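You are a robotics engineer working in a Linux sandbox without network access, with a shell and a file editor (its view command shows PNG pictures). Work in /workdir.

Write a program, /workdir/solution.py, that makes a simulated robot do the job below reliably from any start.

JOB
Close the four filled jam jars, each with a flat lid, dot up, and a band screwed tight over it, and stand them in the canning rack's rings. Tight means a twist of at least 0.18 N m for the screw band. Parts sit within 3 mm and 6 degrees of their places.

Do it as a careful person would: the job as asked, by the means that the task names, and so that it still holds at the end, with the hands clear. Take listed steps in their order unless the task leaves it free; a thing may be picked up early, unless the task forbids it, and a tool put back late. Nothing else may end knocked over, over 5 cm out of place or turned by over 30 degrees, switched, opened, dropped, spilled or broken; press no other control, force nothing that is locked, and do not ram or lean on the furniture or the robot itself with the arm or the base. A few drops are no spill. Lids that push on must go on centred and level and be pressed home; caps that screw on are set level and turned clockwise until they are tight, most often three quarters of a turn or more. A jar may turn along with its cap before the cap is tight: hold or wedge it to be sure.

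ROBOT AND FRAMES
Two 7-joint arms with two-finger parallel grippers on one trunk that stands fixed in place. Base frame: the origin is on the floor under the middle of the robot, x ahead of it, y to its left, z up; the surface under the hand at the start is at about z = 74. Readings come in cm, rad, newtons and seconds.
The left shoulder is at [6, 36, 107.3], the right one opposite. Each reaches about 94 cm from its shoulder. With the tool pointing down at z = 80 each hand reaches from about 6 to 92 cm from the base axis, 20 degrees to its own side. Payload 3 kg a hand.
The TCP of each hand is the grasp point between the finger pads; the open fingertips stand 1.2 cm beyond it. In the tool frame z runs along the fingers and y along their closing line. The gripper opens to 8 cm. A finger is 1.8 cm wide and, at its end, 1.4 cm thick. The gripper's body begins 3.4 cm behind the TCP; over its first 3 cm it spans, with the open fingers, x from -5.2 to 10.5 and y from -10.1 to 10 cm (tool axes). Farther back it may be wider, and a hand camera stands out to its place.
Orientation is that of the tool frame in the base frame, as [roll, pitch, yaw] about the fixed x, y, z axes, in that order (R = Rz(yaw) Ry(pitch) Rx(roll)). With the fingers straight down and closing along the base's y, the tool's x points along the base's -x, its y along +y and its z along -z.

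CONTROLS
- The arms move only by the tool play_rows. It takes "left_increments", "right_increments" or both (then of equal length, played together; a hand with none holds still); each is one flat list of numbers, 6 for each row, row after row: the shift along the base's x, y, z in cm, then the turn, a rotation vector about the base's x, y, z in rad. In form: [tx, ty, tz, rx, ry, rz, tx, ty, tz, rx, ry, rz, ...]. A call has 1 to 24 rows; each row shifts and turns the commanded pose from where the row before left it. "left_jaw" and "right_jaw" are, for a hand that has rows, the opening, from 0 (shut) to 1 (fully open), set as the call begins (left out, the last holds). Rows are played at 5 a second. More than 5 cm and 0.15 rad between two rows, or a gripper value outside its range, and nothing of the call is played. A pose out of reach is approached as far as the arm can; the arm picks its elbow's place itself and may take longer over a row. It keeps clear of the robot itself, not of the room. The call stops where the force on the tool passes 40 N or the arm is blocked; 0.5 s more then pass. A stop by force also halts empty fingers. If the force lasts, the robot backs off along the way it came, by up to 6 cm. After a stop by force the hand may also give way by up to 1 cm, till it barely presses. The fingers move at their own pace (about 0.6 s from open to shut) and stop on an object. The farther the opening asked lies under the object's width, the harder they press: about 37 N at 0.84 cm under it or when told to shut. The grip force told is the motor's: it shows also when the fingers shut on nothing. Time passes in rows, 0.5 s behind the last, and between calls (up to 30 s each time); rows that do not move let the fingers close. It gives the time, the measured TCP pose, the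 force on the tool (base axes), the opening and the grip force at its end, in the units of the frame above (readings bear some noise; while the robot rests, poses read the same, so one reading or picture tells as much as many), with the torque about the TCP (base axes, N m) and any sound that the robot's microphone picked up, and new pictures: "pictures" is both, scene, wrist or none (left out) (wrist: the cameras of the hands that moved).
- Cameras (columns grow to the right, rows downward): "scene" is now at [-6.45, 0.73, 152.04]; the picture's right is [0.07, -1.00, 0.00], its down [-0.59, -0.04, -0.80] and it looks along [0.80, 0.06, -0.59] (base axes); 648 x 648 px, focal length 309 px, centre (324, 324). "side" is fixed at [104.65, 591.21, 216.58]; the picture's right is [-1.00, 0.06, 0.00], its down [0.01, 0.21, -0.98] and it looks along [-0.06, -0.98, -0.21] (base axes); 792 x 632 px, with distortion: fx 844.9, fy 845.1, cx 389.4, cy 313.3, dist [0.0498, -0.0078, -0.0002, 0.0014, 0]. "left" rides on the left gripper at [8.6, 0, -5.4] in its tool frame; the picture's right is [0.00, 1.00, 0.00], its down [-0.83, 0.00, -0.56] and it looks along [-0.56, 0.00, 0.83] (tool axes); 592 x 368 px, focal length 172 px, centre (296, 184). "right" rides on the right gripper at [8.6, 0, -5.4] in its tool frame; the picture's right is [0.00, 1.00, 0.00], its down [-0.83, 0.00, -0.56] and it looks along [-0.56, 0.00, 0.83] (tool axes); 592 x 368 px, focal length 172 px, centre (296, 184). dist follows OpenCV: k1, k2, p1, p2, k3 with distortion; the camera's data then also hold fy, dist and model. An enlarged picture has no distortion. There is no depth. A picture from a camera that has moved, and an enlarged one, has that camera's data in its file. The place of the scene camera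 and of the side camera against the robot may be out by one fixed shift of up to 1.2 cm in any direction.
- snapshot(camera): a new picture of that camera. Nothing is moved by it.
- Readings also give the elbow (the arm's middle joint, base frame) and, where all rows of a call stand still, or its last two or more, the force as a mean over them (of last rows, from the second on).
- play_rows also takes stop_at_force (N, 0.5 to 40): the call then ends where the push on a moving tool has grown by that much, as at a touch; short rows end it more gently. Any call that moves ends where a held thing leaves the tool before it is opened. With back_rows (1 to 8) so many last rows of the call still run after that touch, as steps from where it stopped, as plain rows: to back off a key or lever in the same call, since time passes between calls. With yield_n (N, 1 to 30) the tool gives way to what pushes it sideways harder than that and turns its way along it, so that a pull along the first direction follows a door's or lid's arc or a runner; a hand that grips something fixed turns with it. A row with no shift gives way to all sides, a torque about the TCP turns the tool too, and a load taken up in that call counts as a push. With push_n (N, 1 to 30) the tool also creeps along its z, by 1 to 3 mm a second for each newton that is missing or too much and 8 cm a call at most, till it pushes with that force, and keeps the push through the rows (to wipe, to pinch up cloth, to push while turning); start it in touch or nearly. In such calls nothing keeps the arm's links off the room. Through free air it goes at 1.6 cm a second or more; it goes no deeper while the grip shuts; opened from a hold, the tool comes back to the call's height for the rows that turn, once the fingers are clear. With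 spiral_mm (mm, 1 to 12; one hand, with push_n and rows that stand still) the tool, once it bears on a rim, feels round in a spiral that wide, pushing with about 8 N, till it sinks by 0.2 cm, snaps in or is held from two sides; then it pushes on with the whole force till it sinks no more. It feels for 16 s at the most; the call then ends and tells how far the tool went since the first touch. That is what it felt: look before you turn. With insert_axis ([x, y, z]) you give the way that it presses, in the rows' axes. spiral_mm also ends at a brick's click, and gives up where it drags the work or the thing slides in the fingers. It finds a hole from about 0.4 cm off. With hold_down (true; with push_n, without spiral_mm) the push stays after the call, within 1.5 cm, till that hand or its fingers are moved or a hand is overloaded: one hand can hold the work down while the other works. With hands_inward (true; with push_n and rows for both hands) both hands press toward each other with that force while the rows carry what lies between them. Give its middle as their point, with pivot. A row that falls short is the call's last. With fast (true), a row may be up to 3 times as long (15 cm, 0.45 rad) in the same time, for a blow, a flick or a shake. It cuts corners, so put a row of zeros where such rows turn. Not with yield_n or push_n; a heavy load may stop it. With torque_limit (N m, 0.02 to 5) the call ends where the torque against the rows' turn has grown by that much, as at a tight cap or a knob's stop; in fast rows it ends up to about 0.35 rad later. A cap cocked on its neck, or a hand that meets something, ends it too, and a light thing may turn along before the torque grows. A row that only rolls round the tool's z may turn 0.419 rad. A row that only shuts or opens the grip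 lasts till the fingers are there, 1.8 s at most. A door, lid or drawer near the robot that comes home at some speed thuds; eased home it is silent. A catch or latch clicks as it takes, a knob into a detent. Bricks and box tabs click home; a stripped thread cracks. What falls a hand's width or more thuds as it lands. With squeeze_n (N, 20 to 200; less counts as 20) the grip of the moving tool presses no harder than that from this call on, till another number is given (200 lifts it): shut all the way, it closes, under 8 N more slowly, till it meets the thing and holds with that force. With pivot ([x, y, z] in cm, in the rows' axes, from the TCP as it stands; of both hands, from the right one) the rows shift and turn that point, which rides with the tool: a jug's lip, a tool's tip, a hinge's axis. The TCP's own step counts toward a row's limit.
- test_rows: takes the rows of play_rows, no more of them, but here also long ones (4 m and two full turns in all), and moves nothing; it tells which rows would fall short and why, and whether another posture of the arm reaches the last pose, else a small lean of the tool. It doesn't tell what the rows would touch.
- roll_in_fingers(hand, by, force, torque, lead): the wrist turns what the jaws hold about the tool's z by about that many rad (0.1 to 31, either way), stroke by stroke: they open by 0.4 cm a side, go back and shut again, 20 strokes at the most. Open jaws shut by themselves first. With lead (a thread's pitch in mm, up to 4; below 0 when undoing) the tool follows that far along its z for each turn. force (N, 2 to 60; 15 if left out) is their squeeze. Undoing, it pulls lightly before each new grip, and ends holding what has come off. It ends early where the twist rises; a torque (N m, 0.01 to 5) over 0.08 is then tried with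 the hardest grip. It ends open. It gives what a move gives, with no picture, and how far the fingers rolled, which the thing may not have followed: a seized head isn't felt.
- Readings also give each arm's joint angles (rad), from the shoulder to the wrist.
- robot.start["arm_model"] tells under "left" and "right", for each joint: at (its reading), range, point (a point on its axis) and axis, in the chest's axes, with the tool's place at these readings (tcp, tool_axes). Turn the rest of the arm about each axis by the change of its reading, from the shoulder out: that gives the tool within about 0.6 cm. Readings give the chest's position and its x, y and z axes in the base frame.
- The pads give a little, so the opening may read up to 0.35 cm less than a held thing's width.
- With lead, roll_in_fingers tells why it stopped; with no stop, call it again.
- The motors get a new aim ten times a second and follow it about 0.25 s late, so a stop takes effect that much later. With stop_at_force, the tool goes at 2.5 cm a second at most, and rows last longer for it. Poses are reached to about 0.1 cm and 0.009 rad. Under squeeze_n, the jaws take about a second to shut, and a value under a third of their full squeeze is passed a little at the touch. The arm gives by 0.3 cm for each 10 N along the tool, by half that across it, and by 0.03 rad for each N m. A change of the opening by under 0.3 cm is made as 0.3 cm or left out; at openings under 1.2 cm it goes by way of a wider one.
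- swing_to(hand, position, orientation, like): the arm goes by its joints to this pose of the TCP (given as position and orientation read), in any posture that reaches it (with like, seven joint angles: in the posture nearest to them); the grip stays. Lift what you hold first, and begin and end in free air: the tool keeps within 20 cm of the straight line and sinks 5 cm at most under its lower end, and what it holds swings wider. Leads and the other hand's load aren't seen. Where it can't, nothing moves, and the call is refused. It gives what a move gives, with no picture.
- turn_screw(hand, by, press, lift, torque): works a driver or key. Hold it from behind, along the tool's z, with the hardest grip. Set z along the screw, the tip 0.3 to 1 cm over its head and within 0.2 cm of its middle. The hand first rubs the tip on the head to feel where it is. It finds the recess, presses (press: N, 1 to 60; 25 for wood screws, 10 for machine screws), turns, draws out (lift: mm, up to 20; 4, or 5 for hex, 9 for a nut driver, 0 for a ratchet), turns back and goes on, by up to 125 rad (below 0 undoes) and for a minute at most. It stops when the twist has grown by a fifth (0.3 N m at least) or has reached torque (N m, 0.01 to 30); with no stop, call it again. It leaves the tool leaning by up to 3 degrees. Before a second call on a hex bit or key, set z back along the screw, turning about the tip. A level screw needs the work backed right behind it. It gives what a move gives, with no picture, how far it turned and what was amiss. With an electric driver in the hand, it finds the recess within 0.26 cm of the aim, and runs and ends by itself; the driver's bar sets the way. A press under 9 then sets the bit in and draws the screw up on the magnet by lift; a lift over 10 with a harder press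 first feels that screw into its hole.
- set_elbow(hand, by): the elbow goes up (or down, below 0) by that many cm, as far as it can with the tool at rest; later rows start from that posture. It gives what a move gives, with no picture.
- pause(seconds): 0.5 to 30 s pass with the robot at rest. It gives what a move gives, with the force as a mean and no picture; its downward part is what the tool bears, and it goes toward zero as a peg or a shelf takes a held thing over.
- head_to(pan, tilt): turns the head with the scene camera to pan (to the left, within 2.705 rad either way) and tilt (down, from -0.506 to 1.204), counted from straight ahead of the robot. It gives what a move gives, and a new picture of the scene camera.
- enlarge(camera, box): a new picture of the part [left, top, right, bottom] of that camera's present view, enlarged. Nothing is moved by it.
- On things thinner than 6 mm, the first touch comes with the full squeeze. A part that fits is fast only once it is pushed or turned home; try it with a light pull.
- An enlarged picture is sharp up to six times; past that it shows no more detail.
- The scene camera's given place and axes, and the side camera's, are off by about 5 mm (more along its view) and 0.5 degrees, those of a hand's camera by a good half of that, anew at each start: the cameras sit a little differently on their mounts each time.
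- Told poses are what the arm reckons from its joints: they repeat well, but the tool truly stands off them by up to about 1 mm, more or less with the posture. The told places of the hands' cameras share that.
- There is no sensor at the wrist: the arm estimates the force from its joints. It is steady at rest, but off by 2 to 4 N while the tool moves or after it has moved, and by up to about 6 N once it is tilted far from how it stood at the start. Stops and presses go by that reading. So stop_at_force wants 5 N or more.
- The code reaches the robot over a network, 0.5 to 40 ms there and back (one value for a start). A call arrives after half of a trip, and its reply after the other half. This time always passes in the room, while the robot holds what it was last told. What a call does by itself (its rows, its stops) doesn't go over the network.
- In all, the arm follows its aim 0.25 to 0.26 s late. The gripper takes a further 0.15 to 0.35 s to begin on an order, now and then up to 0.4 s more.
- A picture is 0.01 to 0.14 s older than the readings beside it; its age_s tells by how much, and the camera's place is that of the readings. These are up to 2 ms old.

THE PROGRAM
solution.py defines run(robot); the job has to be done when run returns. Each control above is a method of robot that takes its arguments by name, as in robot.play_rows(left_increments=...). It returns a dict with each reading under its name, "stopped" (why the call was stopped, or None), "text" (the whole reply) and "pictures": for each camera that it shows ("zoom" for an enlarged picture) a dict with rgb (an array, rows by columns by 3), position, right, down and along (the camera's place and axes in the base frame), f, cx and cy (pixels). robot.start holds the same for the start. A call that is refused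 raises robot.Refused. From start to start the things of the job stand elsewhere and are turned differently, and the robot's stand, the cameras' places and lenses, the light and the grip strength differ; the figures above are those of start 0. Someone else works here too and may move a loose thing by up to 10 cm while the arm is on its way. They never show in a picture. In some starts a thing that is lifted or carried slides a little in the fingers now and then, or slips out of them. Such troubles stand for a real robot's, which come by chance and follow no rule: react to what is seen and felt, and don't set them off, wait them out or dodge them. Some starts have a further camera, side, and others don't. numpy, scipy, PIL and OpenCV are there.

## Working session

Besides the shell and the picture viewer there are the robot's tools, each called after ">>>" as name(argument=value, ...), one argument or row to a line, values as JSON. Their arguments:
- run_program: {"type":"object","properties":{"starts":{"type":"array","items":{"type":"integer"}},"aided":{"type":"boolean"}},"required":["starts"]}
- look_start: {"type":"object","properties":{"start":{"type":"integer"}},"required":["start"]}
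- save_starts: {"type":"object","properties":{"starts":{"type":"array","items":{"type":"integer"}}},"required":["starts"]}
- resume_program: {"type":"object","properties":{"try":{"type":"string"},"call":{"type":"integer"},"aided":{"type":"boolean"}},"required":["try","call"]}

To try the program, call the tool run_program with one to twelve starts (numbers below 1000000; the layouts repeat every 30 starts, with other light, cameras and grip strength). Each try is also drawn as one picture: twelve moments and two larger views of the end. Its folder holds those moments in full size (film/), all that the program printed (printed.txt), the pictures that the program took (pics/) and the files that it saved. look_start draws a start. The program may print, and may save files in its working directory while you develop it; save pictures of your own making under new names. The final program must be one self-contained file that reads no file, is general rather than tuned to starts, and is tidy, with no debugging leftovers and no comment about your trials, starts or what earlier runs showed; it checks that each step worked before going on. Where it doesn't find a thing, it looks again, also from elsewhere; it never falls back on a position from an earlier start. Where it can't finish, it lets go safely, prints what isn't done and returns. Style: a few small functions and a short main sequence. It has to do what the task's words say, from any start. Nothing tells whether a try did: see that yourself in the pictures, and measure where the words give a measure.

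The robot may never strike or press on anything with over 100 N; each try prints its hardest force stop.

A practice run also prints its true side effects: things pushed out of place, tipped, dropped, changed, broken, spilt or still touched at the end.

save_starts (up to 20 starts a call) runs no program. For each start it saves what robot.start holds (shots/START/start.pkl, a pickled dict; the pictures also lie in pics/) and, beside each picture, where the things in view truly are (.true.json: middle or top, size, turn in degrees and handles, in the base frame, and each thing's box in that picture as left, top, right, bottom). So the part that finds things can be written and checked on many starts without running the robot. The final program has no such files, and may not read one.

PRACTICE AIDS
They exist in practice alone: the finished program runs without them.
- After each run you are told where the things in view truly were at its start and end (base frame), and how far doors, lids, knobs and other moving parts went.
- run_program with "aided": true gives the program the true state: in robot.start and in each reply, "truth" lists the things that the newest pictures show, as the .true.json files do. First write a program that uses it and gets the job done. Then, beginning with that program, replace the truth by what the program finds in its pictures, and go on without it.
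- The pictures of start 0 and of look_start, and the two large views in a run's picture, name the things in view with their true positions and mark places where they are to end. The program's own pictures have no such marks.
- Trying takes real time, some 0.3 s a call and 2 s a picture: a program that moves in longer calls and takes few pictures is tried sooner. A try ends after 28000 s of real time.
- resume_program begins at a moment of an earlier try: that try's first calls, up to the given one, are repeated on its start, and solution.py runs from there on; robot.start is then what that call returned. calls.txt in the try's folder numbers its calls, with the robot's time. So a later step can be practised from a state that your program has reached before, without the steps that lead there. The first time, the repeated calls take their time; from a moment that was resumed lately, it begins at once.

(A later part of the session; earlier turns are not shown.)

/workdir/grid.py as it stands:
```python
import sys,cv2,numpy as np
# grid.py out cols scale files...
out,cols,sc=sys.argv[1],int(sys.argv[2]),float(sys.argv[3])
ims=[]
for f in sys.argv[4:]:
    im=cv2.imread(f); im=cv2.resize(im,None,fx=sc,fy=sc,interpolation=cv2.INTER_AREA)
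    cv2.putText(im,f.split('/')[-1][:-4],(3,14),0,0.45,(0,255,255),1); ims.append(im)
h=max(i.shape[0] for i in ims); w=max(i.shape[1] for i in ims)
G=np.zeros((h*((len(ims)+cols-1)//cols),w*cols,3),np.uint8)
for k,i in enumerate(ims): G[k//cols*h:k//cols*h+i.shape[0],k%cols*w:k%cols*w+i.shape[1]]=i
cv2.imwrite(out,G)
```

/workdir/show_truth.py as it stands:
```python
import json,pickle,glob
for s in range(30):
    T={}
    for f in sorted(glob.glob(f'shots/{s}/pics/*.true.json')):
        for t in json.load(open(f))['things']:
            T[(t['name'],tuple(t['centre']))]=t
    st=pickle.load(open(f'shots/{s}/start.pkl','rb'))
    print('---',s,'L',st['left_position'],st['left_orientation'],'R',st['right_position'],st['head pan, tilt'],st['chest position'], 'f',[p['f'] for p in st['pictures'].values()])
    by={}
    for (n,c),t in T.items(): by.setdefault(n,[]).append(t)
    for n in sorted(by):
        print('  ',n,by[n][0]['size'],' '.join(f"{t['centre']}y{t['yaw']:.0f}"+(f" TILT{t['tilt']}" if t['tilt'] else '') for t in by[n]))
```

```bash
cd /workdir && python3 show_truth.py | cut -c1-330 | grep -v -i "leaflet\|cloth" | head -150
```

```text
--- 0 L [55.39, 28.39, 103.05] [3.142, 0.0, 3.141] R [56.73, -18.68, 104.15] [0.073, 0.637] [0.02, -0.0, 107.29] f [308.6, 171.5, 171.5, 844.9]
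   canning board [72.0, 26.5, 0.8] [72.6, 11.8, 74.4]y-90
   canning rack [21.8, 19.6, 4.8] [74.8, 11.8, 77.2]y-90
   filled jam jar [5.4, 5.4, 6.8] [73.9, 29.5, 78.2]y-146 [84.0, 31.0, 78.2]y-153 [59.7, 25.9, 78.2]y-46 [69.7, 41.9, 78.2]y116
   flat jar lid [4.7, 4.7, 0.5] [81.5, -4.7, 76.7]y-90 [81.5, -12.7, 76.7]y-90 [73.5, -4.7, 76.7]y-90 [73.5, -12.7, 76.7]y-90
   lid stand [12.6, 12.6, 1.6] [77.5, -8.7, 75.6]y-90
   screw band [5.4, 5.4, 1.4] [83.0, -21.3, 75.5]y-28 [60.3, 8.3, 75.5]y166 [59.0, -5.0, 75.5]y13 TILT17 [64.0, -23.5, 75.5]y-118
--- 1 L [50.53, 22.32, 104.92] [3.142, 0.0, 3.142] R [52.53, -22.03, 103.55] [0.01, 0.681] [-0.0, 0.0, 107.3] f [331.3, 171.5, 171.5, 844.9]
   canning board [72.0, 26.5, 0.8] [73.3, 1.7, 74.4]y-90
   canning rack [21.8, 19.6, 4.8] [75.5, 1.7, 77.2]y-90
   filled jam jar [5.4, 5.4, 6.8] [82.2, 19.4, 78.2]y-84 [80.2, 28.8, 78.2]y-95 [65.0, 16.6, 78.2]y-1 [70.8, 26.4, 78.2]y-102
   flat jar lid [4.7, 4.7, 0.5] [82.3, -14.7, 76.7]y-90 [82.4, -22.7, 76.7]y-90 [74.3, -14.8, 76.7]y-90 [74.4, -22.8, 76.7]y-90
   lid stand [12.6, 12.6, 1.6] [78.3, -18.7, 75.6]y-90
   screw band [5.4, 5.4, 1.4] [87.2, -34.6, 75.2]y92 TILT10 [59.2, -32.3, 75.3]y23 TILT12 [68.9, -31.3, 75.5]y-38 [63.8, -13.9, 75.5]y85
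--- 2 L [55.14, 17.83, 105.89] [-3.141, -0.002, 3.141] R [59.42, -33.65, 101.94] [-0.03, 0.56] [-0.0, 0.0, 107.29] f [257.3, 171.5, 171.5]
   canning board [72.0, 26.5, 0.8] [72.1, 1.0, 74.4]y-89
   canning rack [21.8, 19.6, 4.8] [74.3, 1.0, 77.2]y-89
   filled jam jar [5.4, 5.4, 6.8] [83.8, 19.7, 78.2]y-146 [59.3, 25.7, 78.2]y-101 [72.7, 18.9, 78.2]y30 [70.1, 31.9, 78.2]y-86
   flat jar lid [4.7, 4.7, 0.5] [81.3, -15.4, 76.7]y-89 [81.4, -23.4, 76.7]y-89 [73.3, -15.5, 76.7]y-89 [73.4, -23.5, 76.7]y-89
   lid stand [12.6, 12.6, 1.6] [77.3, -19.4, 75.6]y-89
   screw band [5.4, 5.4, 1.4] [86.0, -34.9, 75.2]y61 TILT10 [63.8, -14.1, 75.5]y-89 [66.1, -23.1, 75.5]y-50 [59.2, -1.9, 75.5]y60
--- 3 L [54.1, 11.46, 102.1] [-3.141, 0.0, -3.142] R [52.96, -35.28, 108.14] [-0.08, 0.686] [0.0, -0.0, 107.29] f [283.3, 171.5, 171.5]
   canning board [72.0, 26.5, 0.8] [73.0, 2.0, 74.4]y-90
   canning rack [21.8, 19.6, 4.8] [75.2, 2.0, 77.2]y-90
   filled jam jar [5.4, 5.4, 6.8] [58.0, 25.5, 77.8]y102 TILT15 [86.2, 28.9, 78.2]y-81 [79.1, 19.0, 78.2]y27 [70.7, 34.0, 78.2]y-100
   flat jar lid [4.7, 4.7, 0.5] [82.0, -14.5, 76.7]y-90 [82.0, -22.5, 76.7]y-90 [74.0, -14.5, 76.7]y-90 [74.0, -22.5, 76.7]y-90
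   lid stand [12.6, 12.6, 1.6] [78.0, -18.5, 75.6]y-90
   screw band [5.4, 5.4, 1.4] [84.5, -32.8, 75.4]y-159 TILT16 [60.5, -8.7, 75.5]y-23 [64.5, -21.8, 75.5]y-90 [65.1, -30.0, 75.5]y94
--- 4 L [52.48, 22.57, 99.97] [3.141, 0.0, -3.142] R [48.29, -29.41, 105.77] [0.073, 0.73] [0.0, -0.0, 107.32] f [261.6, 171.5, 171.5]
   canning board [72.0, 26.5, 0.8] [73.0, 7.0, 74.4]y-90
   canning rack [21.8, 19.6, 4.8] [75.2, 7.0, 77.2]y-90
   filled jam jar [5.4, 5.4, 6.8] [60.2, 2.1, 78.2]y-151 [60.4, 29.1, 78.2]y108 [83.1, 24.7, 78.2]y14 [69.1, 40.6, 78.2]y-120
   flat jar lid [4.7, 4.7, 0.5] [82.0, -9.5, 76.7]y-90 [82.0, -17.5, 76.7]y-90 [74.0, -9.5, 76.7]y-90 [74.0, -17.5, 76.7]y-90
   screw band [5.4, 5.4, 1.4] [80.0, -26.8, 75.5]y17 [64.5, -8.0, 75.5]y-90 [60.0, -19.2, 75.5]y157 [60.8, -29.8, 75.2]y-54 TILT11
--- 5 L [48.23, 5.54, 100.6] [3.141, -0.002, 3.142] R [49.56, -37.64, 108.53] [-0.185, 0.702] [0.01, -0.01, 107.31] f [304.6, 171.5, 171.5, 347.9]
   canning board [72.0, 26.5, 0.8] [73.1, -7.3, 74.4]y-89
   canning rack [21.8, 19.6, 4.8] [75.3, -7.3, 77.2]y-89
   filled jam jar [5.4, 5.4, 6.8] [79.4, 16.3, 78.2]y7 [60.2, 2.9, 78.2]y72 [62.8, 18.1, 78.2]y9 [71.0, 25.6, 78.2]y38
   flat jar lid [4.7, 4.7, 0.5] [82.3, -23.7, 76.7]y-89 [82.5, -31.7, 76.7]y-89 [74.3, -23.8, 76.7]y-89 [74.5, -31.8, 76.7]y-89
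   screw band [5.4, 5.4, 1.4] [83.8, -40.4, 75.5]y34 [59.3, -21.3, 75.3]y-148 TILT14 [59.8, -30.6, 75.4]y163 TILT16 [61.5, -43.9, 75.2]y-55 TILT11
--- 6 L [55.72, 22.8, 101.26] [-3.14, 0.002, -3.14] R [62.92, -26.7, 100.95] [-0.002, 0.674] [-0.01, 0.01, 107.29] f [291.3, 171.5, 171.5]
   canning board [72.0, 26.5, 0.8] [78.0, 12.0, 74.4]y-90
   canning rack [21.8, 19.6, 4.8] [80.2, 12.0, 77.2]y-90
   filled jam jar [5.4, 5.4, 6.8] [75.4, 34.9, 78.2]y-175 [59.0, 21.7, 76.6]y-96 TILT90 [66.7, 30.8, 78.2]y169 [74.3, 45.6, 78.2]y90
   flat jar lid [4.7, 4.7, 0.5] [87.0, -4.5, 76.7]y-90 [87.0, -12.5, 76.7]y-90 [79.0, -4.5, 76.7]y-90 [79.0, -12.5, 76.7]y-90
   lid stand [12.6, 12.6, 1.6] [83.0, -8.5, 75.6]y-90
   screw band [5.4, 5.4, 1.4] [86.0, -24.3, 75.5]y122 TILT17 [65.7, 2.3, 75.5]y-79 [69.5, -11.8, 75.5]y-90 [67.0, -21.4, 75.5]y-41
--- 7 L [59.84, 23.78, 99.44] [-3.141, 0.0, 3.141] R [55.79, -33.46, 105.69] [-0.106, 0.595] [-0.01, -0.01, 107.29] f [298.8, 171.5, 171.5, 844.9]
   canning board [72.0, 26.5, 0.8] [73.0, -3.0, 74.4]y-90
   canning rack [21.8, 19.6, 4.8] [75.2, -3.0, 77.2]y-90
   filled jam jar [5.4, 5.4, 6.8] [80.0, 14.0, 78.2]y-120 [80.5, 23.2, 78.2]y-41 [65.9, 20.5, 78.2]y176 [72.3, 32.0, 78.2]y149
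   flat jar lid [4.7, 4.7, 0.5] [82.0, -19.5, 76.7]y-90 [82.0, -27.5, 76.7]y-90 [74.0, -19.5, 76.7]y-90 [74.0, -27.5, 76.7]y-90
   lid stand [12.6, 12.6, 1.6] [78.0, -23.5, 75.6]y-90
   screw band [5.4, 5.4, 1.4] [78.1, -38.1, 75.5]y-134 [64.8, -21.9, 75.5]y-3 [61.1, -35.1, 75.5]y102 [58.8, -10.9, 75.3]y93 TILT13
--- 8 L [62.24, 25.33, 100.7] [3.141, 0.0, -3.141] R [52.5, -30.73, 100.57] [-0.068, 0.927] [0.02, 0.0, 107.3] f [265.3, 171.5, 171.5]
   canning board [72.0, 26.5, 0.8] [73.2, 1.8, 74.4]y-89
   canning rack [21.8, 19.6, 4.8] [75.1, 0.7, 77.2]y-85
   filled jam jar [5.4, 5.4, 6.8] [85.0, 19.8, 78.2]y11 [87.6, 34.1, 77.9]y-117 TILT16 [63.7, 19.3, 78.2]y-52 [70.3, 34.9, 78.2]y44
   flat jar lid [4.7, 4.7, 0.5] [82.4, -14.5, 76.7]y-89 [82.5, -22.5, 76.7]y-89 [74.4, -14.6, 76.7]y-89 [74.5, -22.6, 76.7]y-89
   lid stand [12.6, 12.6, 1.6] [78.5, -18.6, 75.6]y-89
   screw band [5.4, 5.4, 1.4] [85.0, -30.1, 75.5]y128 [58.9, 5.1, 75.3]y20 TILT13 [61.0, -30.8, 75.5]y-17 [60.2, -17.3, 75.5]y91
--- 9 L [61.34, 28.29, 99.92] [-3.142, 0.0, -3.141] R [54.31, -14.36, 101.72] [0.054, 0.794] [0.01, -0.01, 107.3] f [310.4, 171.5, 171.5]
   canning board [72.0, 26.5, 0.8] [73.0, 12.0, 74.4]y-90
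   canning rack [21.8, 19.6, 4.8] [75.2, 12.0, 77.2]y-90
   filled jam jar [5.4, 5.4, 6.8] [58.1, 35.5, 77.9]y129 TILT16 [60.8, 20.9, 78.2]y165 [69.0, 29.5, 78.2]y-70 [72.9, 43.9, 78.2]y-38
   flat jar lid [4.7, 4.7, 0.5] [82.0, -4.5, 76.7]y-90 [82.0, -12.5, 76.7]y-90 [74.0, -4.5, 76.7]y-90 [74.0, -12.5, 76.7]y-90
   lid stand [12.6, 12.6, 1.6] [78.0, -8.5, 75.6]y-90
   screw band [5.4, 5.4, 1.4] [86.7, -19.8, 75.4]y99 TILT16 [68.1, -20.7, 75.5]y-107 [65.7, -6.7, 75.5]y101 [59.1, 10.6, 75.4]y-59 TILT15
--- 10 L [63.88, 13.5, 100.48] [3.14, -0.002, -3.141] R [54.01, -31.52, 105.37] [-0.054, 0.773] [-0.01, -0.02, 107.28] f [274.1, 171.5, 171.5]
   canning board [72.0, 26.5, 0.8] [73.0, -3.0, 74.4]y-90
   canning rack [21.8, 19.6, 4.8] [71.5, -4.5, 77.2]y-6
   filled jam jar [5.4, 5.4, 6.8] [82.9, 15.6, 78.2]y-1 [91.5, 26.5, 76.7]y98 TILT90 [58.0, 16.4, 77.8]y-151 TILT15 [69.6, 22.0, 78.2]y-143
   flat jar lid [4.7, 4.7, 0.5] [82.0, -19.5, 76.7]y-90 [82.0, -27.5, 76.7]y-90 [74.0, -19.5, 76.7]y-90 [74.0, -27.5, 76.7]y-90
   lid stand [12.6, 12.6, 1.6] [78.0, -23.5, 75.6]y-90
   screw band [5.4, 5.4, 1.4] [86.1, -34.2, 75.5]y-11 [60.7, -38.5, 75.3]y162 TILT12 [60.3, -29.7, 75.5]y101 [74.1, -39.5, 75.4]y-82 TILT16
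--- 11 L [57.16, 20.75, 100.13] [-3.142, 0.002, 3.14] R [60.88, -31.34, 102.54] [0.129, 0.785] [0.01, 0.0, 107.3] f [252.0, 171.5, 171.5, 844.9]
   canning board [72.0, 26.5, 0.8] [73.0, 12.0, 74.4]y-90
   canning rack [21.8, 19.6, 4.8] [75.2, 12.0, 77.2]y-90
   filled jam jar [5.4, 5.4, 6.8] [58.1, 25.0, 77.9]y163 TILT16 [81.7, 35.1, 78.2]y-171 [70.2, 28.6, 78.2]y16 [69.4, 43.3, 78.2]y-172
   flat jar lid [4.7, 4.7, 0.5] [82.0, -4.5, 76.7]y-90 [82.0, -12.5, 76.7]y-90 [74.0, -4.5, 76.7]y-90 [74.0, -12.5, 76.7]y-90
   lid stand [12.6, 12.6, 1.6] [78.0, -8.5, 75.6]y-90
   screw band [5.4, 5.4, 1.4] [79.5, -24.2, 75.5]y-24 TILT17 [62.4, -4.6, 75.5]y-59 [62.2, -15.8, 75.5]y36 [60.5, -24.8, 75.2]y-103 TILT11
--- 12 L [48.82, 24.26, 99.6] [-3.14, -0.002, -3.138] R [57.03, -28.76, 100.68] [0.084, 0.841] [-0.0, 0.0, 107.32] f [325.1, 171.5, 171.5, 844.9]
   canning board [72.0, 26.5, 0.8] [73.0, 12.0, 74.4]y-90
   canning rack [21.8, 19.6, 4.8] [75.2, 12.0, 77.2]y-90
   filled jam jar [5.4, 5.4, 6.8] [86.1, 42.5, 78.2]y-73 [64.7, 30.2, 78.2]y-17 [61.0, 7.7, 78.2]y9 [71.7, 43.4, 78.2]y10
   flat jar lid [4.7, 4.7, 0.5] [82.0, -4.5, 76.7]y-90 [82.0, -12.5, 76.7]y-90 [74.0, -4.5, 76.7]y-90 [74.0, -12.5, 76.7]y-90
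   lid stand [12.6, 12.6, 1.6] [78.0, -8.5, 75.6]y-90
   screw band [5.4, 5.4, 1.4] [82.9, -21.5, 75.5]y118 [64.5, -3.0, 75.5]y-90 [58.7, -12.0, 75.3]y-10 TILT13 [61.5, -22.5, 75.5]y-79 TILT11
--- 13 L [63.62, 21.27, 101.69] [-3.142, 0.0, -3.14] R [56.63, -27.03, 108.9] [-0.038, 0.672] [0.01, 0.01, 107.29] f [259.2, 171.5, 171.5]
   canning board [72.0, 26.5, 0.8] [73.0, 2.0, 74.4]y-90
   canning rack [21.8, 19.6, 4.8] [75.2, 2.0, 77.2]y-90
   filled jam jar [5.4, 5.4, 6.8] [54.6, 14.4, 76.6]y-94 TILT90 [65.3, 28.6, 78.2]y99 [58.2, -0.8, 77.9]y-123 TILT17 [73.2, 36.5, 78.2]y17
   flat jar lid [4.7, 4.7, 0.5] [82.0, -14.5, 76.7]y-90 [82.0, -22.5, 76.7]y-90 [74.0, -14.5, 76.7]y-90 [74.0, -22.5, 76.7]y-90
   lid stand [12.6, 12.6, 1.6] [78.0, -18.5, 75.6]y-90
   screw band [5.4, 5.4, 1.4] [85.8, -34.8, 75.2]y64 TILT10 [59.5, -10.6, 75.5]y-80 TILT17 [59.2, -21.4, 75.4]y109 TILT15 [67.9, -33.9, 75.5]y-179
--- 14 L [51.33, 24.89, 108.74] [-3.141, 0.002, 3.141] R [53.07, -24.52, 101.0] [0.136, 0.702] [0.01, 0.0, 107.3] f [285.4, 171.5, 171.5, 297.2]
   canning board [72.0, 26.5, 0.8] [73.0, 7.0, 74.4]y-90
   canning rack [21.8, 19.6, 4.8] [75.2, 7.0, 77.2]y-90
   filled jam jar [5.4, 5.4, 6.8] [58.1, 4.3, 77.9]y147 TILT16 [78.7, 27.4, 78.2]y123 [58.0, 14.1, 77.9]y-138 TILT15 [74.3, 40.9, 78.2]y-30
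   flat jar lid [4.7, 4.7, 0.5] [82.0, -9.5, 76.7]y-90 [82.0, -17.5, 76.7]y-90 [74.0, -9.5, 76.7]y-90 [74.0, -17.5, 76.7]y-90
   lid stand [12.6, 12.6, 1.6] [78.0, -13.5, 75.6]y-90
   screw band [5.4, 5.4, 1.4] [87.2, -25.1, 75.3]y-54 TILT13 [65.9, -8.8, 75.5]y-173 [64.5, -16.8, 75.5]y-90 [63.7, -27.7, 75.5]y122
--- 15 L [54.08, 20.6, 104.66] [3.141, 0.0, -3.141] R [49.88, -15.64, 107.55] [0.157, 0.698] [-0.01, 0.01, 107.3] f [279.2, 171.5, 171.5, 844.9]
   canning board [72.0, 26.5, 0.8] [73.3, 10.8, 74.4]y-91
   canning rack [21.8, 19.6, 4.8] [75.5, 10.8, 77.2]y-91
   filled jam jar [5.4, 5.4, 6.8] [76.6, 33.7, 78.2]y-77 [85.2, 36.9, 78.2]y95 [64.0, 31.5, 78.2]y-176 [71.6, 42.6, 78.2]y107
   flat jar lid [4.7, 4.7, 0.5] [82.0, -5.8, 76.7]y-91 [81.8, -13.8, 76.7]y-91 [74.0, -5.7, 76.7]y-91 [73.8, -13.7, 76.7]y-91
   lid stand [12.6, 12.6, 1.6] [77.9, -9.7, 75.6]y-91
   screw band [5.4, 5.4, 1.4] [79.8, -24.3, 75.5]y-58 [58.8, -22.0, 75.4]y-144 TILT15 [60.7, -8.4, 75.5]y83 [68.2, -21.3, 75.5]y-91
--- 16 L [47.95, 21.74, 107.34] [3.142, 0.0, -3.142] R [62.24, -25.64, 108.89] [0.093, 0.782] [-0.0, 0.02, 107.3] f [283.6, 171.5, 171.5, 844.9]
   canning rack [21.8, 19.6, 4.8] [80.2, 7.0, 77.2]y-90
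   filled jam jar [5.4, 5.4, 6.8] [85.0, 24.0, 78.2]y-120 [73.4, 34.4, 78.2]y-151 [59.4, 14.9, 76.6]y-86 TILT90 [81.9, 42.3, 78.2]y9
   flat jar lid [4.7, 4.7, 0.5] [87.0, -9.5, 76.7]y-90 [87.0, -17.5, 76.7]y-90 [79.0, -9.5, 76.7]y-90 [79.0, -17.5, 76.7]y-90
   lid stand [12.6, 12.6, 1.6] [83.0, -13.5, 75.6]y-90
   screw band [5.4, 5.4, 1.4] [63.7, -26.5, 75.3]y121 TILT13 [84.8, -29.5, 75.4]y-102 TILT16 [64.1, -4.6, 75.4]y-99 TILT15 [72.1, -15.9, 75.5]y77
--- 17 L [54.34, 24.9, 102.47] [-3.14, 0.002, -3.141] R [55.75, -24.66, 105.31] [0.044, 0.761] [-0.0, -0.01, 107.29] f [255.9, 171.5, 171.5]
   canning board [72.0, 26.5, 0.8] [78.0, 7.0, 74.4]y-90
   canning rack [21.8, 19.6, 4.8] [80.2, 7.0, 77.2]y-90
   filled jam jar [5.4, 5.4, 6.8] [59.3, 24.7, 76.7]y-90 TILT91 [82.7, 34.4, 78.2]y16 [81.4, 24.0, 78.2]y93 [74.0, 34.5, 78.2]y-45
   flat jar lid [4.7, 4.7, 0.5] [87.0, -9.5, 76.7]y-90 [87.0, -17.5, 76.7]y-90 [79.0, -9.5, 76.7]y-90 [79.0, -17.5, 76.7]y-90
   lid stand [12.6, 12.6, 1.6] [83.0, -13.5, 75.6]y-90
   screw band [5.4, 5.4, 1.4] [64.4, -27.9, 75.2]y-73 TILT11 [69.5, -8.0, 75.5]y-90 [67.3, -15.8, 75.5]y72 [73.5, -27.8, 75.5]y165
--- 18 L [52.2, 27.23, 101.76] [-3.141, 0.0, -3.141] R [58.62, -20.79, 103.2] [-0.087, 0.859] [0.0, 0.0, 107.3] f [323.0, 171.5, 171.5]
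   canning board [72.0, 26.5, 0.8] [77.0, 8.2, 74.4]y-86
   canning rack [21.8, 19.6, 4.8] [79.2, 8.3, 77.2]y-86
   filled jam jar [5.4, 5.4, 6.8] [68.5, 24.7, 78.2]y142 [84.4, 25.7, 78.2]y-89 [64.5, 14.3, 78.2]y-173 [78.4, 36.4, 78.2]y41
   flat jar lid [4.7, 4.7, 0.5] [87.2, -7.6, 76.7]y-86 [87.8, -15.6, 76.7]y-86 [79.2, -8.2, 76.7]y-86 [79.8, -16.2, 76.7]y-86
   lid stand [12.6, 12.6, 1.6] [83.5, -11.9, 75.6]y-86
   screw band [5.4, 5.4, 1.4] [85.7, -25.9, 75.5]y53 [63.6, 2.5, 75.4]y178 TILT15 [67.7, -15.3, 75.5]y100 [64.2, -8.4, 75.3]y97 TILT14
--- 19 L [54.86, 31.78, 99.09] [-3.142, 0.0, 3.138] R [58.91, -19.71, 108.82] [0.007, 0.803] [0.01, -0.01, 107.28] f [297.3, 171.5, 171.5]
   canning board [72.0, 26.5, 0.8] [72.7, 12.1, 74.4]y-90
   canning rack [21.8, 19.6, 4.8] [72.0, 11.5, 77.2]y1
   filled jam jar [5.4, 5.4, 6.8] [80.5, 31.0, 78.2]y-85 [77.6, 39.1, 78.2]y-94 [91.0, 42.6, 76.6]y85 TILT90 [69.8, 43.9, 78.2]y-157
   flat jar lid [4.7, 4.7, 0.5] [81.8, -4.4, 76.7]y-90 [81.8, -12.4, 76.7]y-90 [73.8, -4.4, 76.7]y-90 [73.8, -12.4, 76.7]y-90
   lid stand [12.6, 12.6, 1.6] [77.8, -8.4, 75.6]y-90
   screw band [5.4, 5.4, 1.4] [76.9, -23.8, 75.5]y-65 [64.3, -3.0, 75.5]y-90 [59.1, -10.7, 75.4]y-2 TILT16 [63.8, -18.5, 75.5]y-177
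--- 20 L [59.35, 26.72, 107.59] [-3.14, 0.0, 3.141] R [58.48, -17.62, 101.22] [0.131, 0.853] [-0.01, 0.01, 107.31] f [329.5, 171.5, 171.5]
   canning board [72.0, 26.5, 0.8] [73.0, 12.0, 74.4]y-90
   canning rack [21.8, 19.6, 4.8] [75.2, 12.0, 77.2]y-90
   filled jam jar [5.4, 5.4, 6.8] [83.0, 35.9, 78.2]y133 [54.0, 42.9, 76.7]y-80 TILT91 [64.0, 29.4, 78.2]y-70 [69.2, 46.7, 78.2]y41
   flat jar lid [4.7, 4.7, 0.5] [82.0, -4.5, 76.7]y-90 [82.0, -12.5, 76.7]y-90 [74.0, -4.5, 76.7]y-90 [74.0, -12.5, 76.7]y-90
   lid stand [12.6, 12.6, 1.6] [78.0, -8.5, 75.6]y-90
   screw band [5.4, 5.4, 1.4] [82.3, -21.3, 75.5]y-178 [60.9, 10.8, 75.5]y-76 [64.4, -8.7, 75.5]y-164 [61.9, -22.6, 75.5]y-84
--- 21 L [48.21, 5.24, 100.23] [3.141, 0.0, 3.141] R [43.18, -36.18, 106.53] [-0.113, 0.67] [0.01, 0.0, 107.31] f [315.1, 171.5, 171.5]
   canning board [72.0, 26.5, 0.8] [73.0, -8.0, 74.4]y-90
   canning rack [21.8, 19.6, 4.8] [75.2, -8.0, 77.2]y-90
   filled jam jar [5.4, 5.4, 6.8] [83.9, 8.5, 78.2]y17 [82.3, 19.2, 78.2]y-6 [62.8, 11.1, 78.2]y-10 [73.3, 17.4, 78.2]y-154
   flat jar lid [4.7, 4.7, 0.5] [82.0, -24.5, 76.7]y-90 [82.0, -32.5, 76.7]y-90 [74.0, -24.5, 76.7]y-90 [74.0, -32.5, 76.7]y-90
   screw band [5.4, 5.4, 1.4] [77.6, -44.6, 75.4]y2 TILT15 [60.1, -41.5, 75.5]y-105 [59.4, -31.2, 75.4]y-177 TILT16 [68.5, -40.2, 75.5]y-90
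```

View /workdir/start0/pics/000_scene.png

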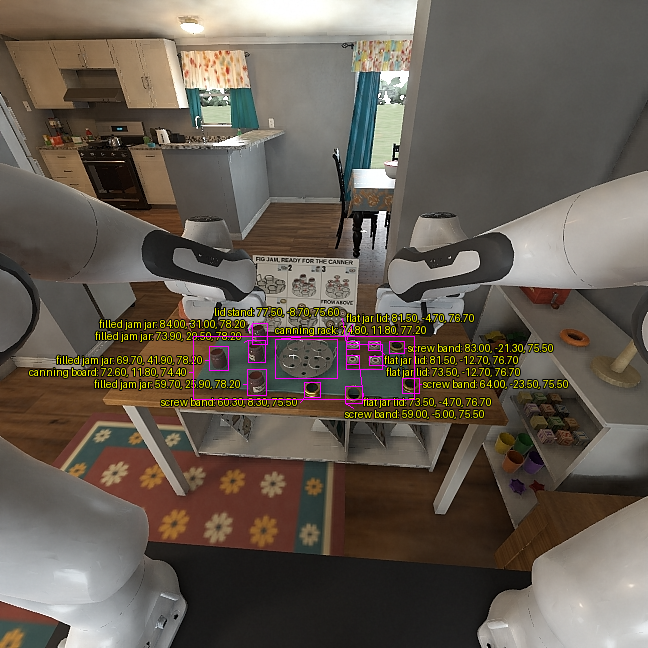

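```bash
cd /workdir && python3 show_truth.py | cut -c1-330 | grep -v -i "leaflet\|cloth" | tail -n +151 | grep -v "lid stand"; ls runs/013_start40/pics | head -70; cat runs/013_start40/printed.txt | head -50; ls pics v
```

```text
--- 22 L [62.33, 21.33, 101.16] [3.142, 0.0, -3.141] R [48.81, -20.56, 100.51] [-0.056, 0.787] [-0.01, 0.01, 107.31] f [328.9, 171.5, 171.5, 844.9]
   canning board [72.0, 26.5, 0.8] [73.0, 2.0, 74.4]y-90
   canning rack [21.8, 19.6, 4.8] [75.2, 2.0, 77.2]y-90
   filled jam jar [5.4, 5.4, 6.8] [85.7, 22.1, 78.2]y-17 [87.9, 34.6, 77.9]y-27 TILT16 [64.9, 24.5, 78.2]y166 [72.9, 31.0, 78.2]y-165
   flat jar lid [4.7, 4.7, 0.5] [82.0, -14.5, 76.7]y-90 [82.0, -22.5, 76.7]y-90 [74.0, -14.5, 76.7]y-90 [74.0, -22.5, 76.7]y-90
   screw band [5.4, 5.4, 1.4] [78.2, -32.5, 75.5]y26 [62.2, -16.2, 75.5]y-93 [59.0, -2.1, 75.3]y-25 TILT14 [64.9, -30.9, 75.5]y48
--- 23 L [52.63, 11.45, 100.01] [3.142, 0.0, 3.141] R [44.02, -35.0, 106.81] [-0.079, 0.771] [-0.0, 0.0, 107.31] f [317.8, 171.5, 171.5]
   canning board [72.0, 26.5, 0.8] [73.0, -8.0, 74.4]y-90
   canning rack [21.8, 19.6, 4.8] [75.2, -8.0, 77.2]y-90
   filled jam jar [5.4, 5.4, 6.8] [70.0, 13.5, 78.2]y-88 [88.0, 20.9, 77.9]y-44 TILT15 [60.3, 9.5, 78.2]y-34 [71.3, 26.2, 78.2]y10
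   flat jar lid [4.7, 4.7, 0.5] [82.0, -24.5, 76.7]y-90 [82.0, -32.5, 76.7]y-90 [74.0, -24.5, 76.7]y-90 [74.0, -32.5, 76.7]y-90
   screw band [5.4, 5.4, 1.4] [77.6, -42.9, 75.5]y110 [60.2, -2.7, 75.5]y139 [61.0, -34.7, 75.5]y-167 [68.5, -40.2, 75.5]y-90
--- 24 L [40.87, 4.21, 109.18] [3.14, 0.002, 3.138] R [54.04, -43.0, 98.88] [-0.058, 0.614] [0.01, 0.0, 107.3] f [250.7, 171.5, 171.5]
   canning rack [21.8, 19.6, 4.8] [75.2, -8.0, 77.2]y-90
   filled jam jar [5.4, 5.4, 6.8] [60.7, 12.0, 78.2]y47 [75.4, 15.4, 78.2]y148 [71.7, 7.5, 78.2]y-92 [69.4, 26.1, 78.2]y100
   flat jar lid [4.7, 4.7, 0.5] [82.0, -24.5, 76.7]y-90 [82.0, -32.5, 76.7]y-90 [74.0, -24.5, 76.7]y-90 [74.0, -32.5, 76.7]y-90
   screw band [5.4, 5.4, 1.4] [87.3, -41.0, 75.3]y31 TILT13 [59.8, -21.9, 75.5]y143 [65.9, -34.6, 75.5]y-137 [65.6, -43.8, 75.5]y122
--- 25 L [65.79, 20.73, 101.39] [-3.142, 0.0, 3.141] R [51.51, -23.98, 104.7] [-0.024, 0.902] [-0.01, -0.0, 107.28] f [266.9, 171.5, 171.5]
   canning board [72.0, 26.5, 0.8] [73.3, 3.8, 74.4]y-88
   canning rack [21.8, 19.6, 4.8] [75.5, 3.9, 77.2]y-88
   filled jam jar [5.4, 5.4, 6.8] [54.1, 2.0, 76.6]y-81 TILT90 [81.4, 29.6, 78.2]y118 [67.7, 19.4, 78.2]y-20 [70.1, 28.4, 78.2]y-142
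   flat jar lid [4.7, 4.7, 0.5] [82.9, -12.3, 76.7]y-88 [83.2, -20.3, 76.7]y-88 [74.9, -12.6, 76.7]y-88 [75.2, -20.6, 76.7]y-88
   screw band [5.4, 5.4, 1.4] [81.8, -29.3, 75.5]y-34 [80.3, 19.7, 75.5]y20 [60.1, -19.4, 75.3]y-49 TILT14 [60.8, -30.9, 75.3]y-81 TILT12
--- 26 L [59.45, 22.44, 107.32] [3.142, 0.001, 3.14] R [51.07, -28.85, 99.61] [0.056, 0.791] [-0.02, 0.0, 107.3] f [307.7, 171.5, 171.5, 340.7]
   canning board [72.0, 26.5, 0.8] [73.1, 2.0, 74.4]y-90
   canning rack [21.8, 19.6, 4.8] [75.3, 2.0, 77.2]y-90
   filled jam jar [5.4, 5.4, 6.8] [80.0, 19.0, 78.2]y-120 [84.4, 28.7, 78.2]y152 [61.2, 24.0, 78.2]y-134 [71.0, 32.7, 78.2]y173
   flat jar lid [4.7, 4.7, 0.5] [82.2, -14.5, 76.7]y-90 [82.3, -22.5, 76.7]y-90 [74.2, -14.5, 76.7]y-90 [74.3, -22.5, 76.7]y-90
   screw band [5.4, 5.4, 1.4] [78.9, -30.5, 75.5]y-90 [64.7, -13.1, 75.5]y-90 [61.4, -21.3, 75.5]y-130 [65.3, -30.8, 75.5]y67
--- 27 L [56.7, 13.51, 100.81] [-3.141, 0.0, -3.14] R [49.51, -32.61, 101.47] [-0.101, 0.777] [-0.0, -0.01, 107.31] f [302.6, 171.5, 171.5, 844.9]
   canning board [72.0, 26.5, 0.8] [73.0, -3.0, 74.4]y-90
   canning rack [21.8, 19.6, 4.8] [75.2, -3.0, 77.2]y-90
   filled jam jar [5.4, 5.4, 6.8] [85.7, 18.4, 78.2]y-3 [91.6, 26.8, 76.6]y88 TILT90 [54.2, 11.7, 76.7]y94 TILT91 [74.1, 25.6, 78.2]y45
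   flat jar lid [4.7, 4.7, 0.5] [82.0, -19.5, 76.7]y-90 [82.0, -27.5, 76.7]y-90 [74.0, -19.5, 76.7]y-90 [74.0, -27.5, 76.7]y-90
   screw band [5.4, 5.4, 1.4] [84.6, -38.9, 75.3]y-120 TILT13 [59.9, -16.5, 75.5]y-143 [62.3, -30.1, 75.5]y158 [65.1, -39.7, 75.4]y-125 TILT15
--- 28 L [60.26, 19.2, 99.8] [-3.141, 0.0, -3.14] R [50.11, -33.51, 101.37] [0.089, 0.946] [-0.0, -0.01, 107.29] f [298.0, 171.5, 171.5]
   canning board [72.0, 26.5, 0.8] [73.0, 2.0, 74.4]y-90
   canning rack [21.8, 19.6, 4.8] [75.2, 2.0, 77.2]y-90
   filled jam jar [5.4, 5.4, 6.8] [91.3, 28.2, 76.6]y-95 TILT90 [78.1, 27.5, 78.2]y162 [54.9, 24.5, 76.6]y87 TILT90 [69.0, 29.5, 78.2]y-45
   flat jar lid [4.7, 4.7, 0.5] [82.0, -14.5, 76.7]y-90 [82.0, -22.5, 76.7]y-90 [74.0, -14.5, 76.7]y-90 [74.0, -22.5, 76.7]y-90
   screw band [5.4, 5.4, 1.4] [67.7, -33.7, 75.5]y40 [60.5, -1.9, 75.5]y8 [64.5, -21.8, 75.5]y-90 [58.7, -32.5, 75.2]y104 TILT11
--- 29 L [59.26, 25.37, 100.94] [3.141, 0.002, -3.14] R [56.87, -24.27, 101.61] [-0.052, 0.737] [0.0, -0.0, 107.31] f [257.9, 171.5, 171.5]
   canning board [72.0, 26.5, 0.8] [73.0, 2.0, 74.4]y-90
   canning rack [21.8, 19.6, 4.8] [75.2, 2.0, 77.2]y-90
   filled jam jar [5.4, 5.4, 6.8] [81.7, 20.5, 78.2]y7 [86.2, 32.8, 78.2]y-172 [64.7, 20.5, 78.2]y-18 [69.0, 29.5, 78.2]y-45
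   flat jar lid [4.7, 4.7, 0.5] [82.0, -14.5, 76.7]y-90 [82.0, -22.5, 76.7]y-90 [74.0, -14.5, 76.7]y-90 [74.0, -22.5, 76.7]y-90
   screw band [5.4, 5.4, 1.4] [84.8, -30.0, 75.5]y-30 [59.1, -12.8, 75.4]y-164 TILT15 [62.1, -21.3, 75.5]y10 [60.6, -28.9, 75.5]y166
000_left.json
000_left.png
000_right.json
000_right.png
000_scene.json
000_scene.png
005_zoom.json
005_zoom.png
007_zoom.json
007_zoom.png
009_zoom.json
009_zoom.png
012_zoom.json
012_zoom.png
014_zoom.json
014_zoom.png
017_zoom.json
017_zoom.png
019_zoom.json
019_zoom.png
024_zoom.json
024_zoom.png
028_zoom.json
028_zoom.png
033_zoom.json
033_zoom.png
039_zoom.json
039_zoom.png
046_zoom.json
046_zoom.png
048_zoom.json
048_zoom.png
050_zoom.json
050_zoom.png
053_zoom.json
053_zoom.png
055_zoom.json
055_zoom.png
058_zoom.json
058_zoom.png
060_zoom.json
060_zoom.png
065_zoom.json
065_zoom.png
070_zoom.json
070_zoom.png
075_zoom.json
075_zoom.png
079_zoom.json
079_zoom.png
084_zoom.json
084_zoom.png
089_zoom.json
089_zoom.png
PIC ["survey", "left"]
PIC ["survey", "left"]
PIC ["rack", "left"]
PIC ["rack", "left"]
PIC ["rack", "left"]
PIC ["rack", "left"]
PIC ["rack", "left"]
PIC ["filled jam jar", "left", [82.9, 15.6, 78.2]]
PIC ["filled jam jar", "left", [91.5, 26.5, 76.7]]
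PIC ["filled jam jar", "left", [58.0, 16.4, 77.8]]
PIC ["filled jam jar", "left", [69.6, 22.0, 78.2]]
PIC ["survey", "right"]
PIC ["survey", "right"]
PIC ["rack", "right"]
PIC ["rack", "right"]
PIC ["rack", "right"]
PIC ["rack", "right"]
PIC ["rack", "right"]
PIC ["screw band", "right", [86.1, -34.2, 75.5]]
PIC ["screw band", "right", [60.7, -38.5, 75.3]]
PIC ["screw band", "right", [60.3, -29.7, 75.5]]
PIC ["screw band", "right", [74.1, -39.5, 75.4]]
PIC ["flat jar lid", "right", [82.0, -19.5, 76.7]]
PIC ["flat jar lid", "right", [82.0, -27.5, 76.7]]
{'stopped': None, 'text': 'right hand would fall short: row 2, 3 (row 2: the arm is stretched; short by 15.0 cm and 0.0 rad; another posture of the arm reaches the last pose)', 'right hand would fall short': 'row 2, 3 (row 2: the arm is stretched; short by 15.0 cm and 0.0 rad; another posture of the arm reaches the last pose)', 'truth': [{'name': 'canning rack', 'centre': [71.5, -4.5, 77.2], 'size': [21.8, 19.6, 4.8], 'yaw': -6.0, 'tilt': 0, 'foot_top_z': [74.8, 79.6]}, {'name': 'filled jam jar', 'centre': [82.9, 15.6, 78.2], 'size': [5.4, 5.4, 6.8], 'yaw': -1.0, 'tilt': 0, 'foot_top_z': [74.8, 81.6]}, {'name': 'flat jar lid', 'centre': [82.0, -19.5, 76.7], 'size': [4.7, 4.7, 0.5], 'yaw': -90.0, 'tilt': 0, 'foot_top_z': [76.4, 76.9]}, {'name': 'filled jam jar', 'centre': [91.5, 26.5, 76.7], 'size': [5.4, 5.4, 6.8], 'yaw': 98.0, 'tilt': 90, 'foot_top_z': [72.9, 80.5]}, {'name': 'flat jar lid', 'centre': [82.0, -27.5, 76.7], 'size': [4.7, 4.7, 0.5], 'yaw': -90.0, 'tilt': 0, 'foot_top_z': [76.4, 76.9]}, {'name': 'filled jam jar', 'centre': [58.0, 16.4, 77.8], 'size': [5.4, 5.4, 6.8], 'yaw': -151.0, 'tilt': 15, 'foot_top_z': [73.6, 82.1]}, {'name': 'flat jar lid', 'centre': [74.0, -19.5, 76.7], 'size': [4.7, 4.7, 0.5], 'yaw': -90.0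, 'tilt': 0, 'foot_top_z': [76.4, 76.9]}, {'name': 'filled jam jar', 'centre': [69.6, 22.0, 78.2], 'size': [5.4, 5.4, 6.8], 'yaw': -143.0, 'tilt': 0, 'foot_top_z': [74.8, 81.6]}, {'name': 'flat jar lid', 'centre': [74.0, -27.5, 76.7], 'size': [4.7, 4.7, 0.5], 'yaw': -90.0, 'tilt': 0, 'foot_top_z': [76.4, 76.9]}, {'name': 'screw band', 'centre': [86.1, -34.2, 75.5], 'size': [5.4, 5.4, 1.4], 'yaw': -11.0, 'tilt': 0, 'foot_top_z': [74.8, 76.2]}, {'name': 'screw band', 'centre': [60.7, -38.5, 75.3], 'size': [5.4, 5.4, 1.4], 'yaw': 162.0, 'tilt': 12, 'foot_top_z': [73.8, 76.7]}, {'name': 'screw band', 'centre': [60.3, -29.7, 75.5], 'size': [5.4, 5.4, 1.4], 'yaw': 101.0, 'tilt': 0, 'foot_top_z': [74.8, 76.2]}, {'name': 'screw band', 'centre': [74.1, -39.5, 75.4], 'size': [5.4, 5.4, 1.4], 'yaw': -82.0, 'tilt': 16, 'foot_top_z': [73.9, 76.9]}, {'name': 'lid stand', 'centre': [78.0, -23.5, 75.6], 'size': [12.6, 12.6, 1.6], 'yaw': -90.0, 'tilt': 0, 'foot_top_z': [74.8, 76.4]}], 'pictures': {}}
{'stopped': None, 'text': 'right hand would fall short: row 2 (row 2: joint 2, 7 at its end (1 is at the shoulder); short by 0.1 cm and 0.175 rad; another posture of the arm reaches the last pose)', 'right hand would fall short': 'row 2 (row 2: joint 2, 7 at its end (1 is at the shoulder); short by 0.1 cm and 0.175 rad; another posture of the arm reaches the last pose)', 'truth': [{'name': 'canning rack', 'centre': [71.5, -4.5, 77.2], 'size': [21.8, 19.6, 4.8], 'yaw': -6.0, 'tilt': 0, 'foot_top_z': [74.8, 79.6]}, {'name': 'filled jam jar', 'centre': [82.9, 15.6, 78.2], 'size': [5.4, 5.4, 6.8], 'yaw': -1.0, 'tilt': 0, 'foot_top_z': [74.8, 81.6]}, {'name': 'flat jar lid', 'centre': [82.0, -19.5, 76.7], 'size': [4.7, 4.7, 0.5], 'yaw': -90.0, 'tilt': 0, 'foot_top_z': [76.4, 76.9]}, {'name': 'filled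 jam jar', 'centre': [91.5, 26.5, 76.7], 'size': [5.4, 5.4, 6.8], 'yaw': 98.0, 'tilt': 90, 'foot_top_z': [72.9, 80.5]}, {'name': 'flat jar lid', 'centre': [82.0, -27.5, 76.7], 'size': [4.7, 4.7, 0.5], 'yaw': -90.0, 'tilt': 0, 'foot_top_z': [76.4, 76.9]}, {'name': 'filled jam jar', 'centre': [58.0, 16.4, 77.8], 'size': [5.4, 5.4, 6.8], 'yaw': -151.0, 'tilt': 15, 'foot_top_z': [73.6, 82.1]}, {'name': 'flat jar lid', 'centre': [74.0, -19.5, 76.7], 'size': [4.7, 4.7, 0.5], 'yaw': -90.0, 'tilt': 0, 'foot_top_z': [76.4, 76.9]}, {'name': 'filled jam jar', 'centre': [69.6, 22.0, 78.2], 'size': [5.4, 5.4, 6.8], 'yaw': -143.0, 'tilt': 0, 'foot_top_z': [74.8, 81.6]}, {'name': 'flat jar lid', 'centre': [74.0, -27.5, 76.7], 'size': [4.7, 4.7, 0.5], 'yaw': -90.0, 'tilt': 0, 'foot_top_z': [76.4, 76.9]}, {'name': 'screw band', 'centre': [86.1, -34.2, 75.5], 'size': [5.4, 5.4, 1.4], 'yaw': -11.0, 'tilt': 0, 'foot_top_z': [74.8, 76.2]}, {'name': 'screw band', 'centre': [60.7, -38.5, 75.3], 'size': [5.4, 5.4, 1.4], 'yaw': 162.0, 'tilt': 12, 'foot_top_z': [73.8, 76.7]}, {'name': 'screw band', 'centre': [60.3, -29.7, 75.5], 'size': [5.4, 5.4, 1.4], 'yaw': 101.0, 'tilt': 0, 'foot_top_z': [74.8, 76.2]}, {'name': 'screw band', 'centre': [74.1, -39.5, 75.4], 'size': [5.4, 5.4, 1.4], 'yaw': -82.0, 'tilt': 16, 'foot_top_z': [73.9, 76.9]}, {'name': 'lid stand', 'centre': [78.0, -23.5, 75.6], 'size': [12.6, 12.6, 1.6], 'yaw': -90.0, 'tilt': 0, 'foot_top_z': [74.8, 76.4]}], 'pictures': {}}
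{'stopped': None, 'text': 'every row is in reach', 'every row is in reach': '', 'truth': [{'name': 'canning rack', 'centre': [71.5, -4.5, 77.2], 'size': [21.8, 19.6, 4.8], 'yaw': -6.0, 'tilt': 0, 'foot_top_z': [74.8, 79.6]}, {'name': 'filled jam jar', 'centre': [82.9, 15.6, 78.2], 'size': [5.4, 5.4, 6.8], 'yaw': -1.0, 'tilt': 0, 'foot_top_z': [74.8, 81.6]}, {'name': 'flat jar lid', 'centre': [82.0, -19.5, 76.7], 'size': [4.7, 4.7, 0.5], 'yaw': -90.0, 'tilt': 0, 'foot_top_z': [76.4, 76.9]}, {'name': 'filled jam jar', 'centre': [91.5, 26.5, 76.7], 'size': [5.4, 5.4, 6.8], 'yaw': 98.0, 'tilt': 90, 'foot_top_z': [72.9, 80.5]}, {'name': 'flat jar lid', 'centre': [82.0, -27.5, 76.7], 'size': [4.7, 4.7, 0.5], 'yaw': -90.0, 'tilt': 0, 'foot_top_z': [76.4, 76.9]}, {'name': 'filled jam jar', 'centre': [58.0, 16.4, 77.8], 'size': [5.4, 5.4, 6.8], 'yaw': -151.0, 'tilt': 15, 'foot_top_z': [73.6, 82.1]}, {'name': 'flat jar lid', 'centre': [74.0, -19.5, 76.7], 'size': [4.7, 4.7, 0.5], 'yaw': -90.0, 'tilt': 0, 'foot_top_z': [76.4, 76.9]}, {'name': 'filled jam jar', 'centre': [69.6, 22.0, 78.2], 'size': [5.4, 5.4, 6.8], 'yaw': -143.0, 'tilt': 0, 'foot_top_z': [74.8, 81.6]}, {'name': 'flat jar lid', 'centre': [74.0, -27.5, 76.7], 'size': [4.7, 4.7, 0.5], 'yaw': -90.0, 'tilt': 0, 'foot_top_z': [76.4, 76.9]}, {'name': 'screw band', 'centre': [86.1, -34.2, 75.5], 'size': [5.4, 5.4, 1.4], 'yaw': -11.0, 'tilt': 0, 'foot_top_z': [74.8, 76.2]}, {'name': 'screw band', 'centre': [60.7, -38.5, 75.3], 'size': [5.4, 5.4, 1.4], 'yaw': 162.0, 'tilt': 12, 'foot_top_z': [73.8, 76.7]}, {'name': 'screw band', 'centre': [60.3, -29.7, 75.5], 'size': [5.4, 5.4, 1.4], 'yaw': 101.0, 'tilt': 0, 'foot_top_z': [74.8, 76.2]}, {'name': 'screw band', 'centre': [74.1, -39.5, 75.4], 'size': [5.4, 5.4, 1.4], 'yaw': -82.0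, 'tilt': 16, 'foot_top_z': [73.9, 76.9]}, {'name': 'lid stand', 'centre': [78.0, -23.5, 75.6], 'size': [12.6, 12.6, 1.6], 'yaw': -90.0, 'tilt': 0, 'foot_top_z': [74.8, 76.4]}], 'pictures': {}}
pics:

v:
a.png
b.png
```

```bash
cd /workdir && python3 grid.py v/a.png 4 0.8 $(ls runs/013_start40/pics/*zoom.png | head -24)
```

```text
(no output)
```

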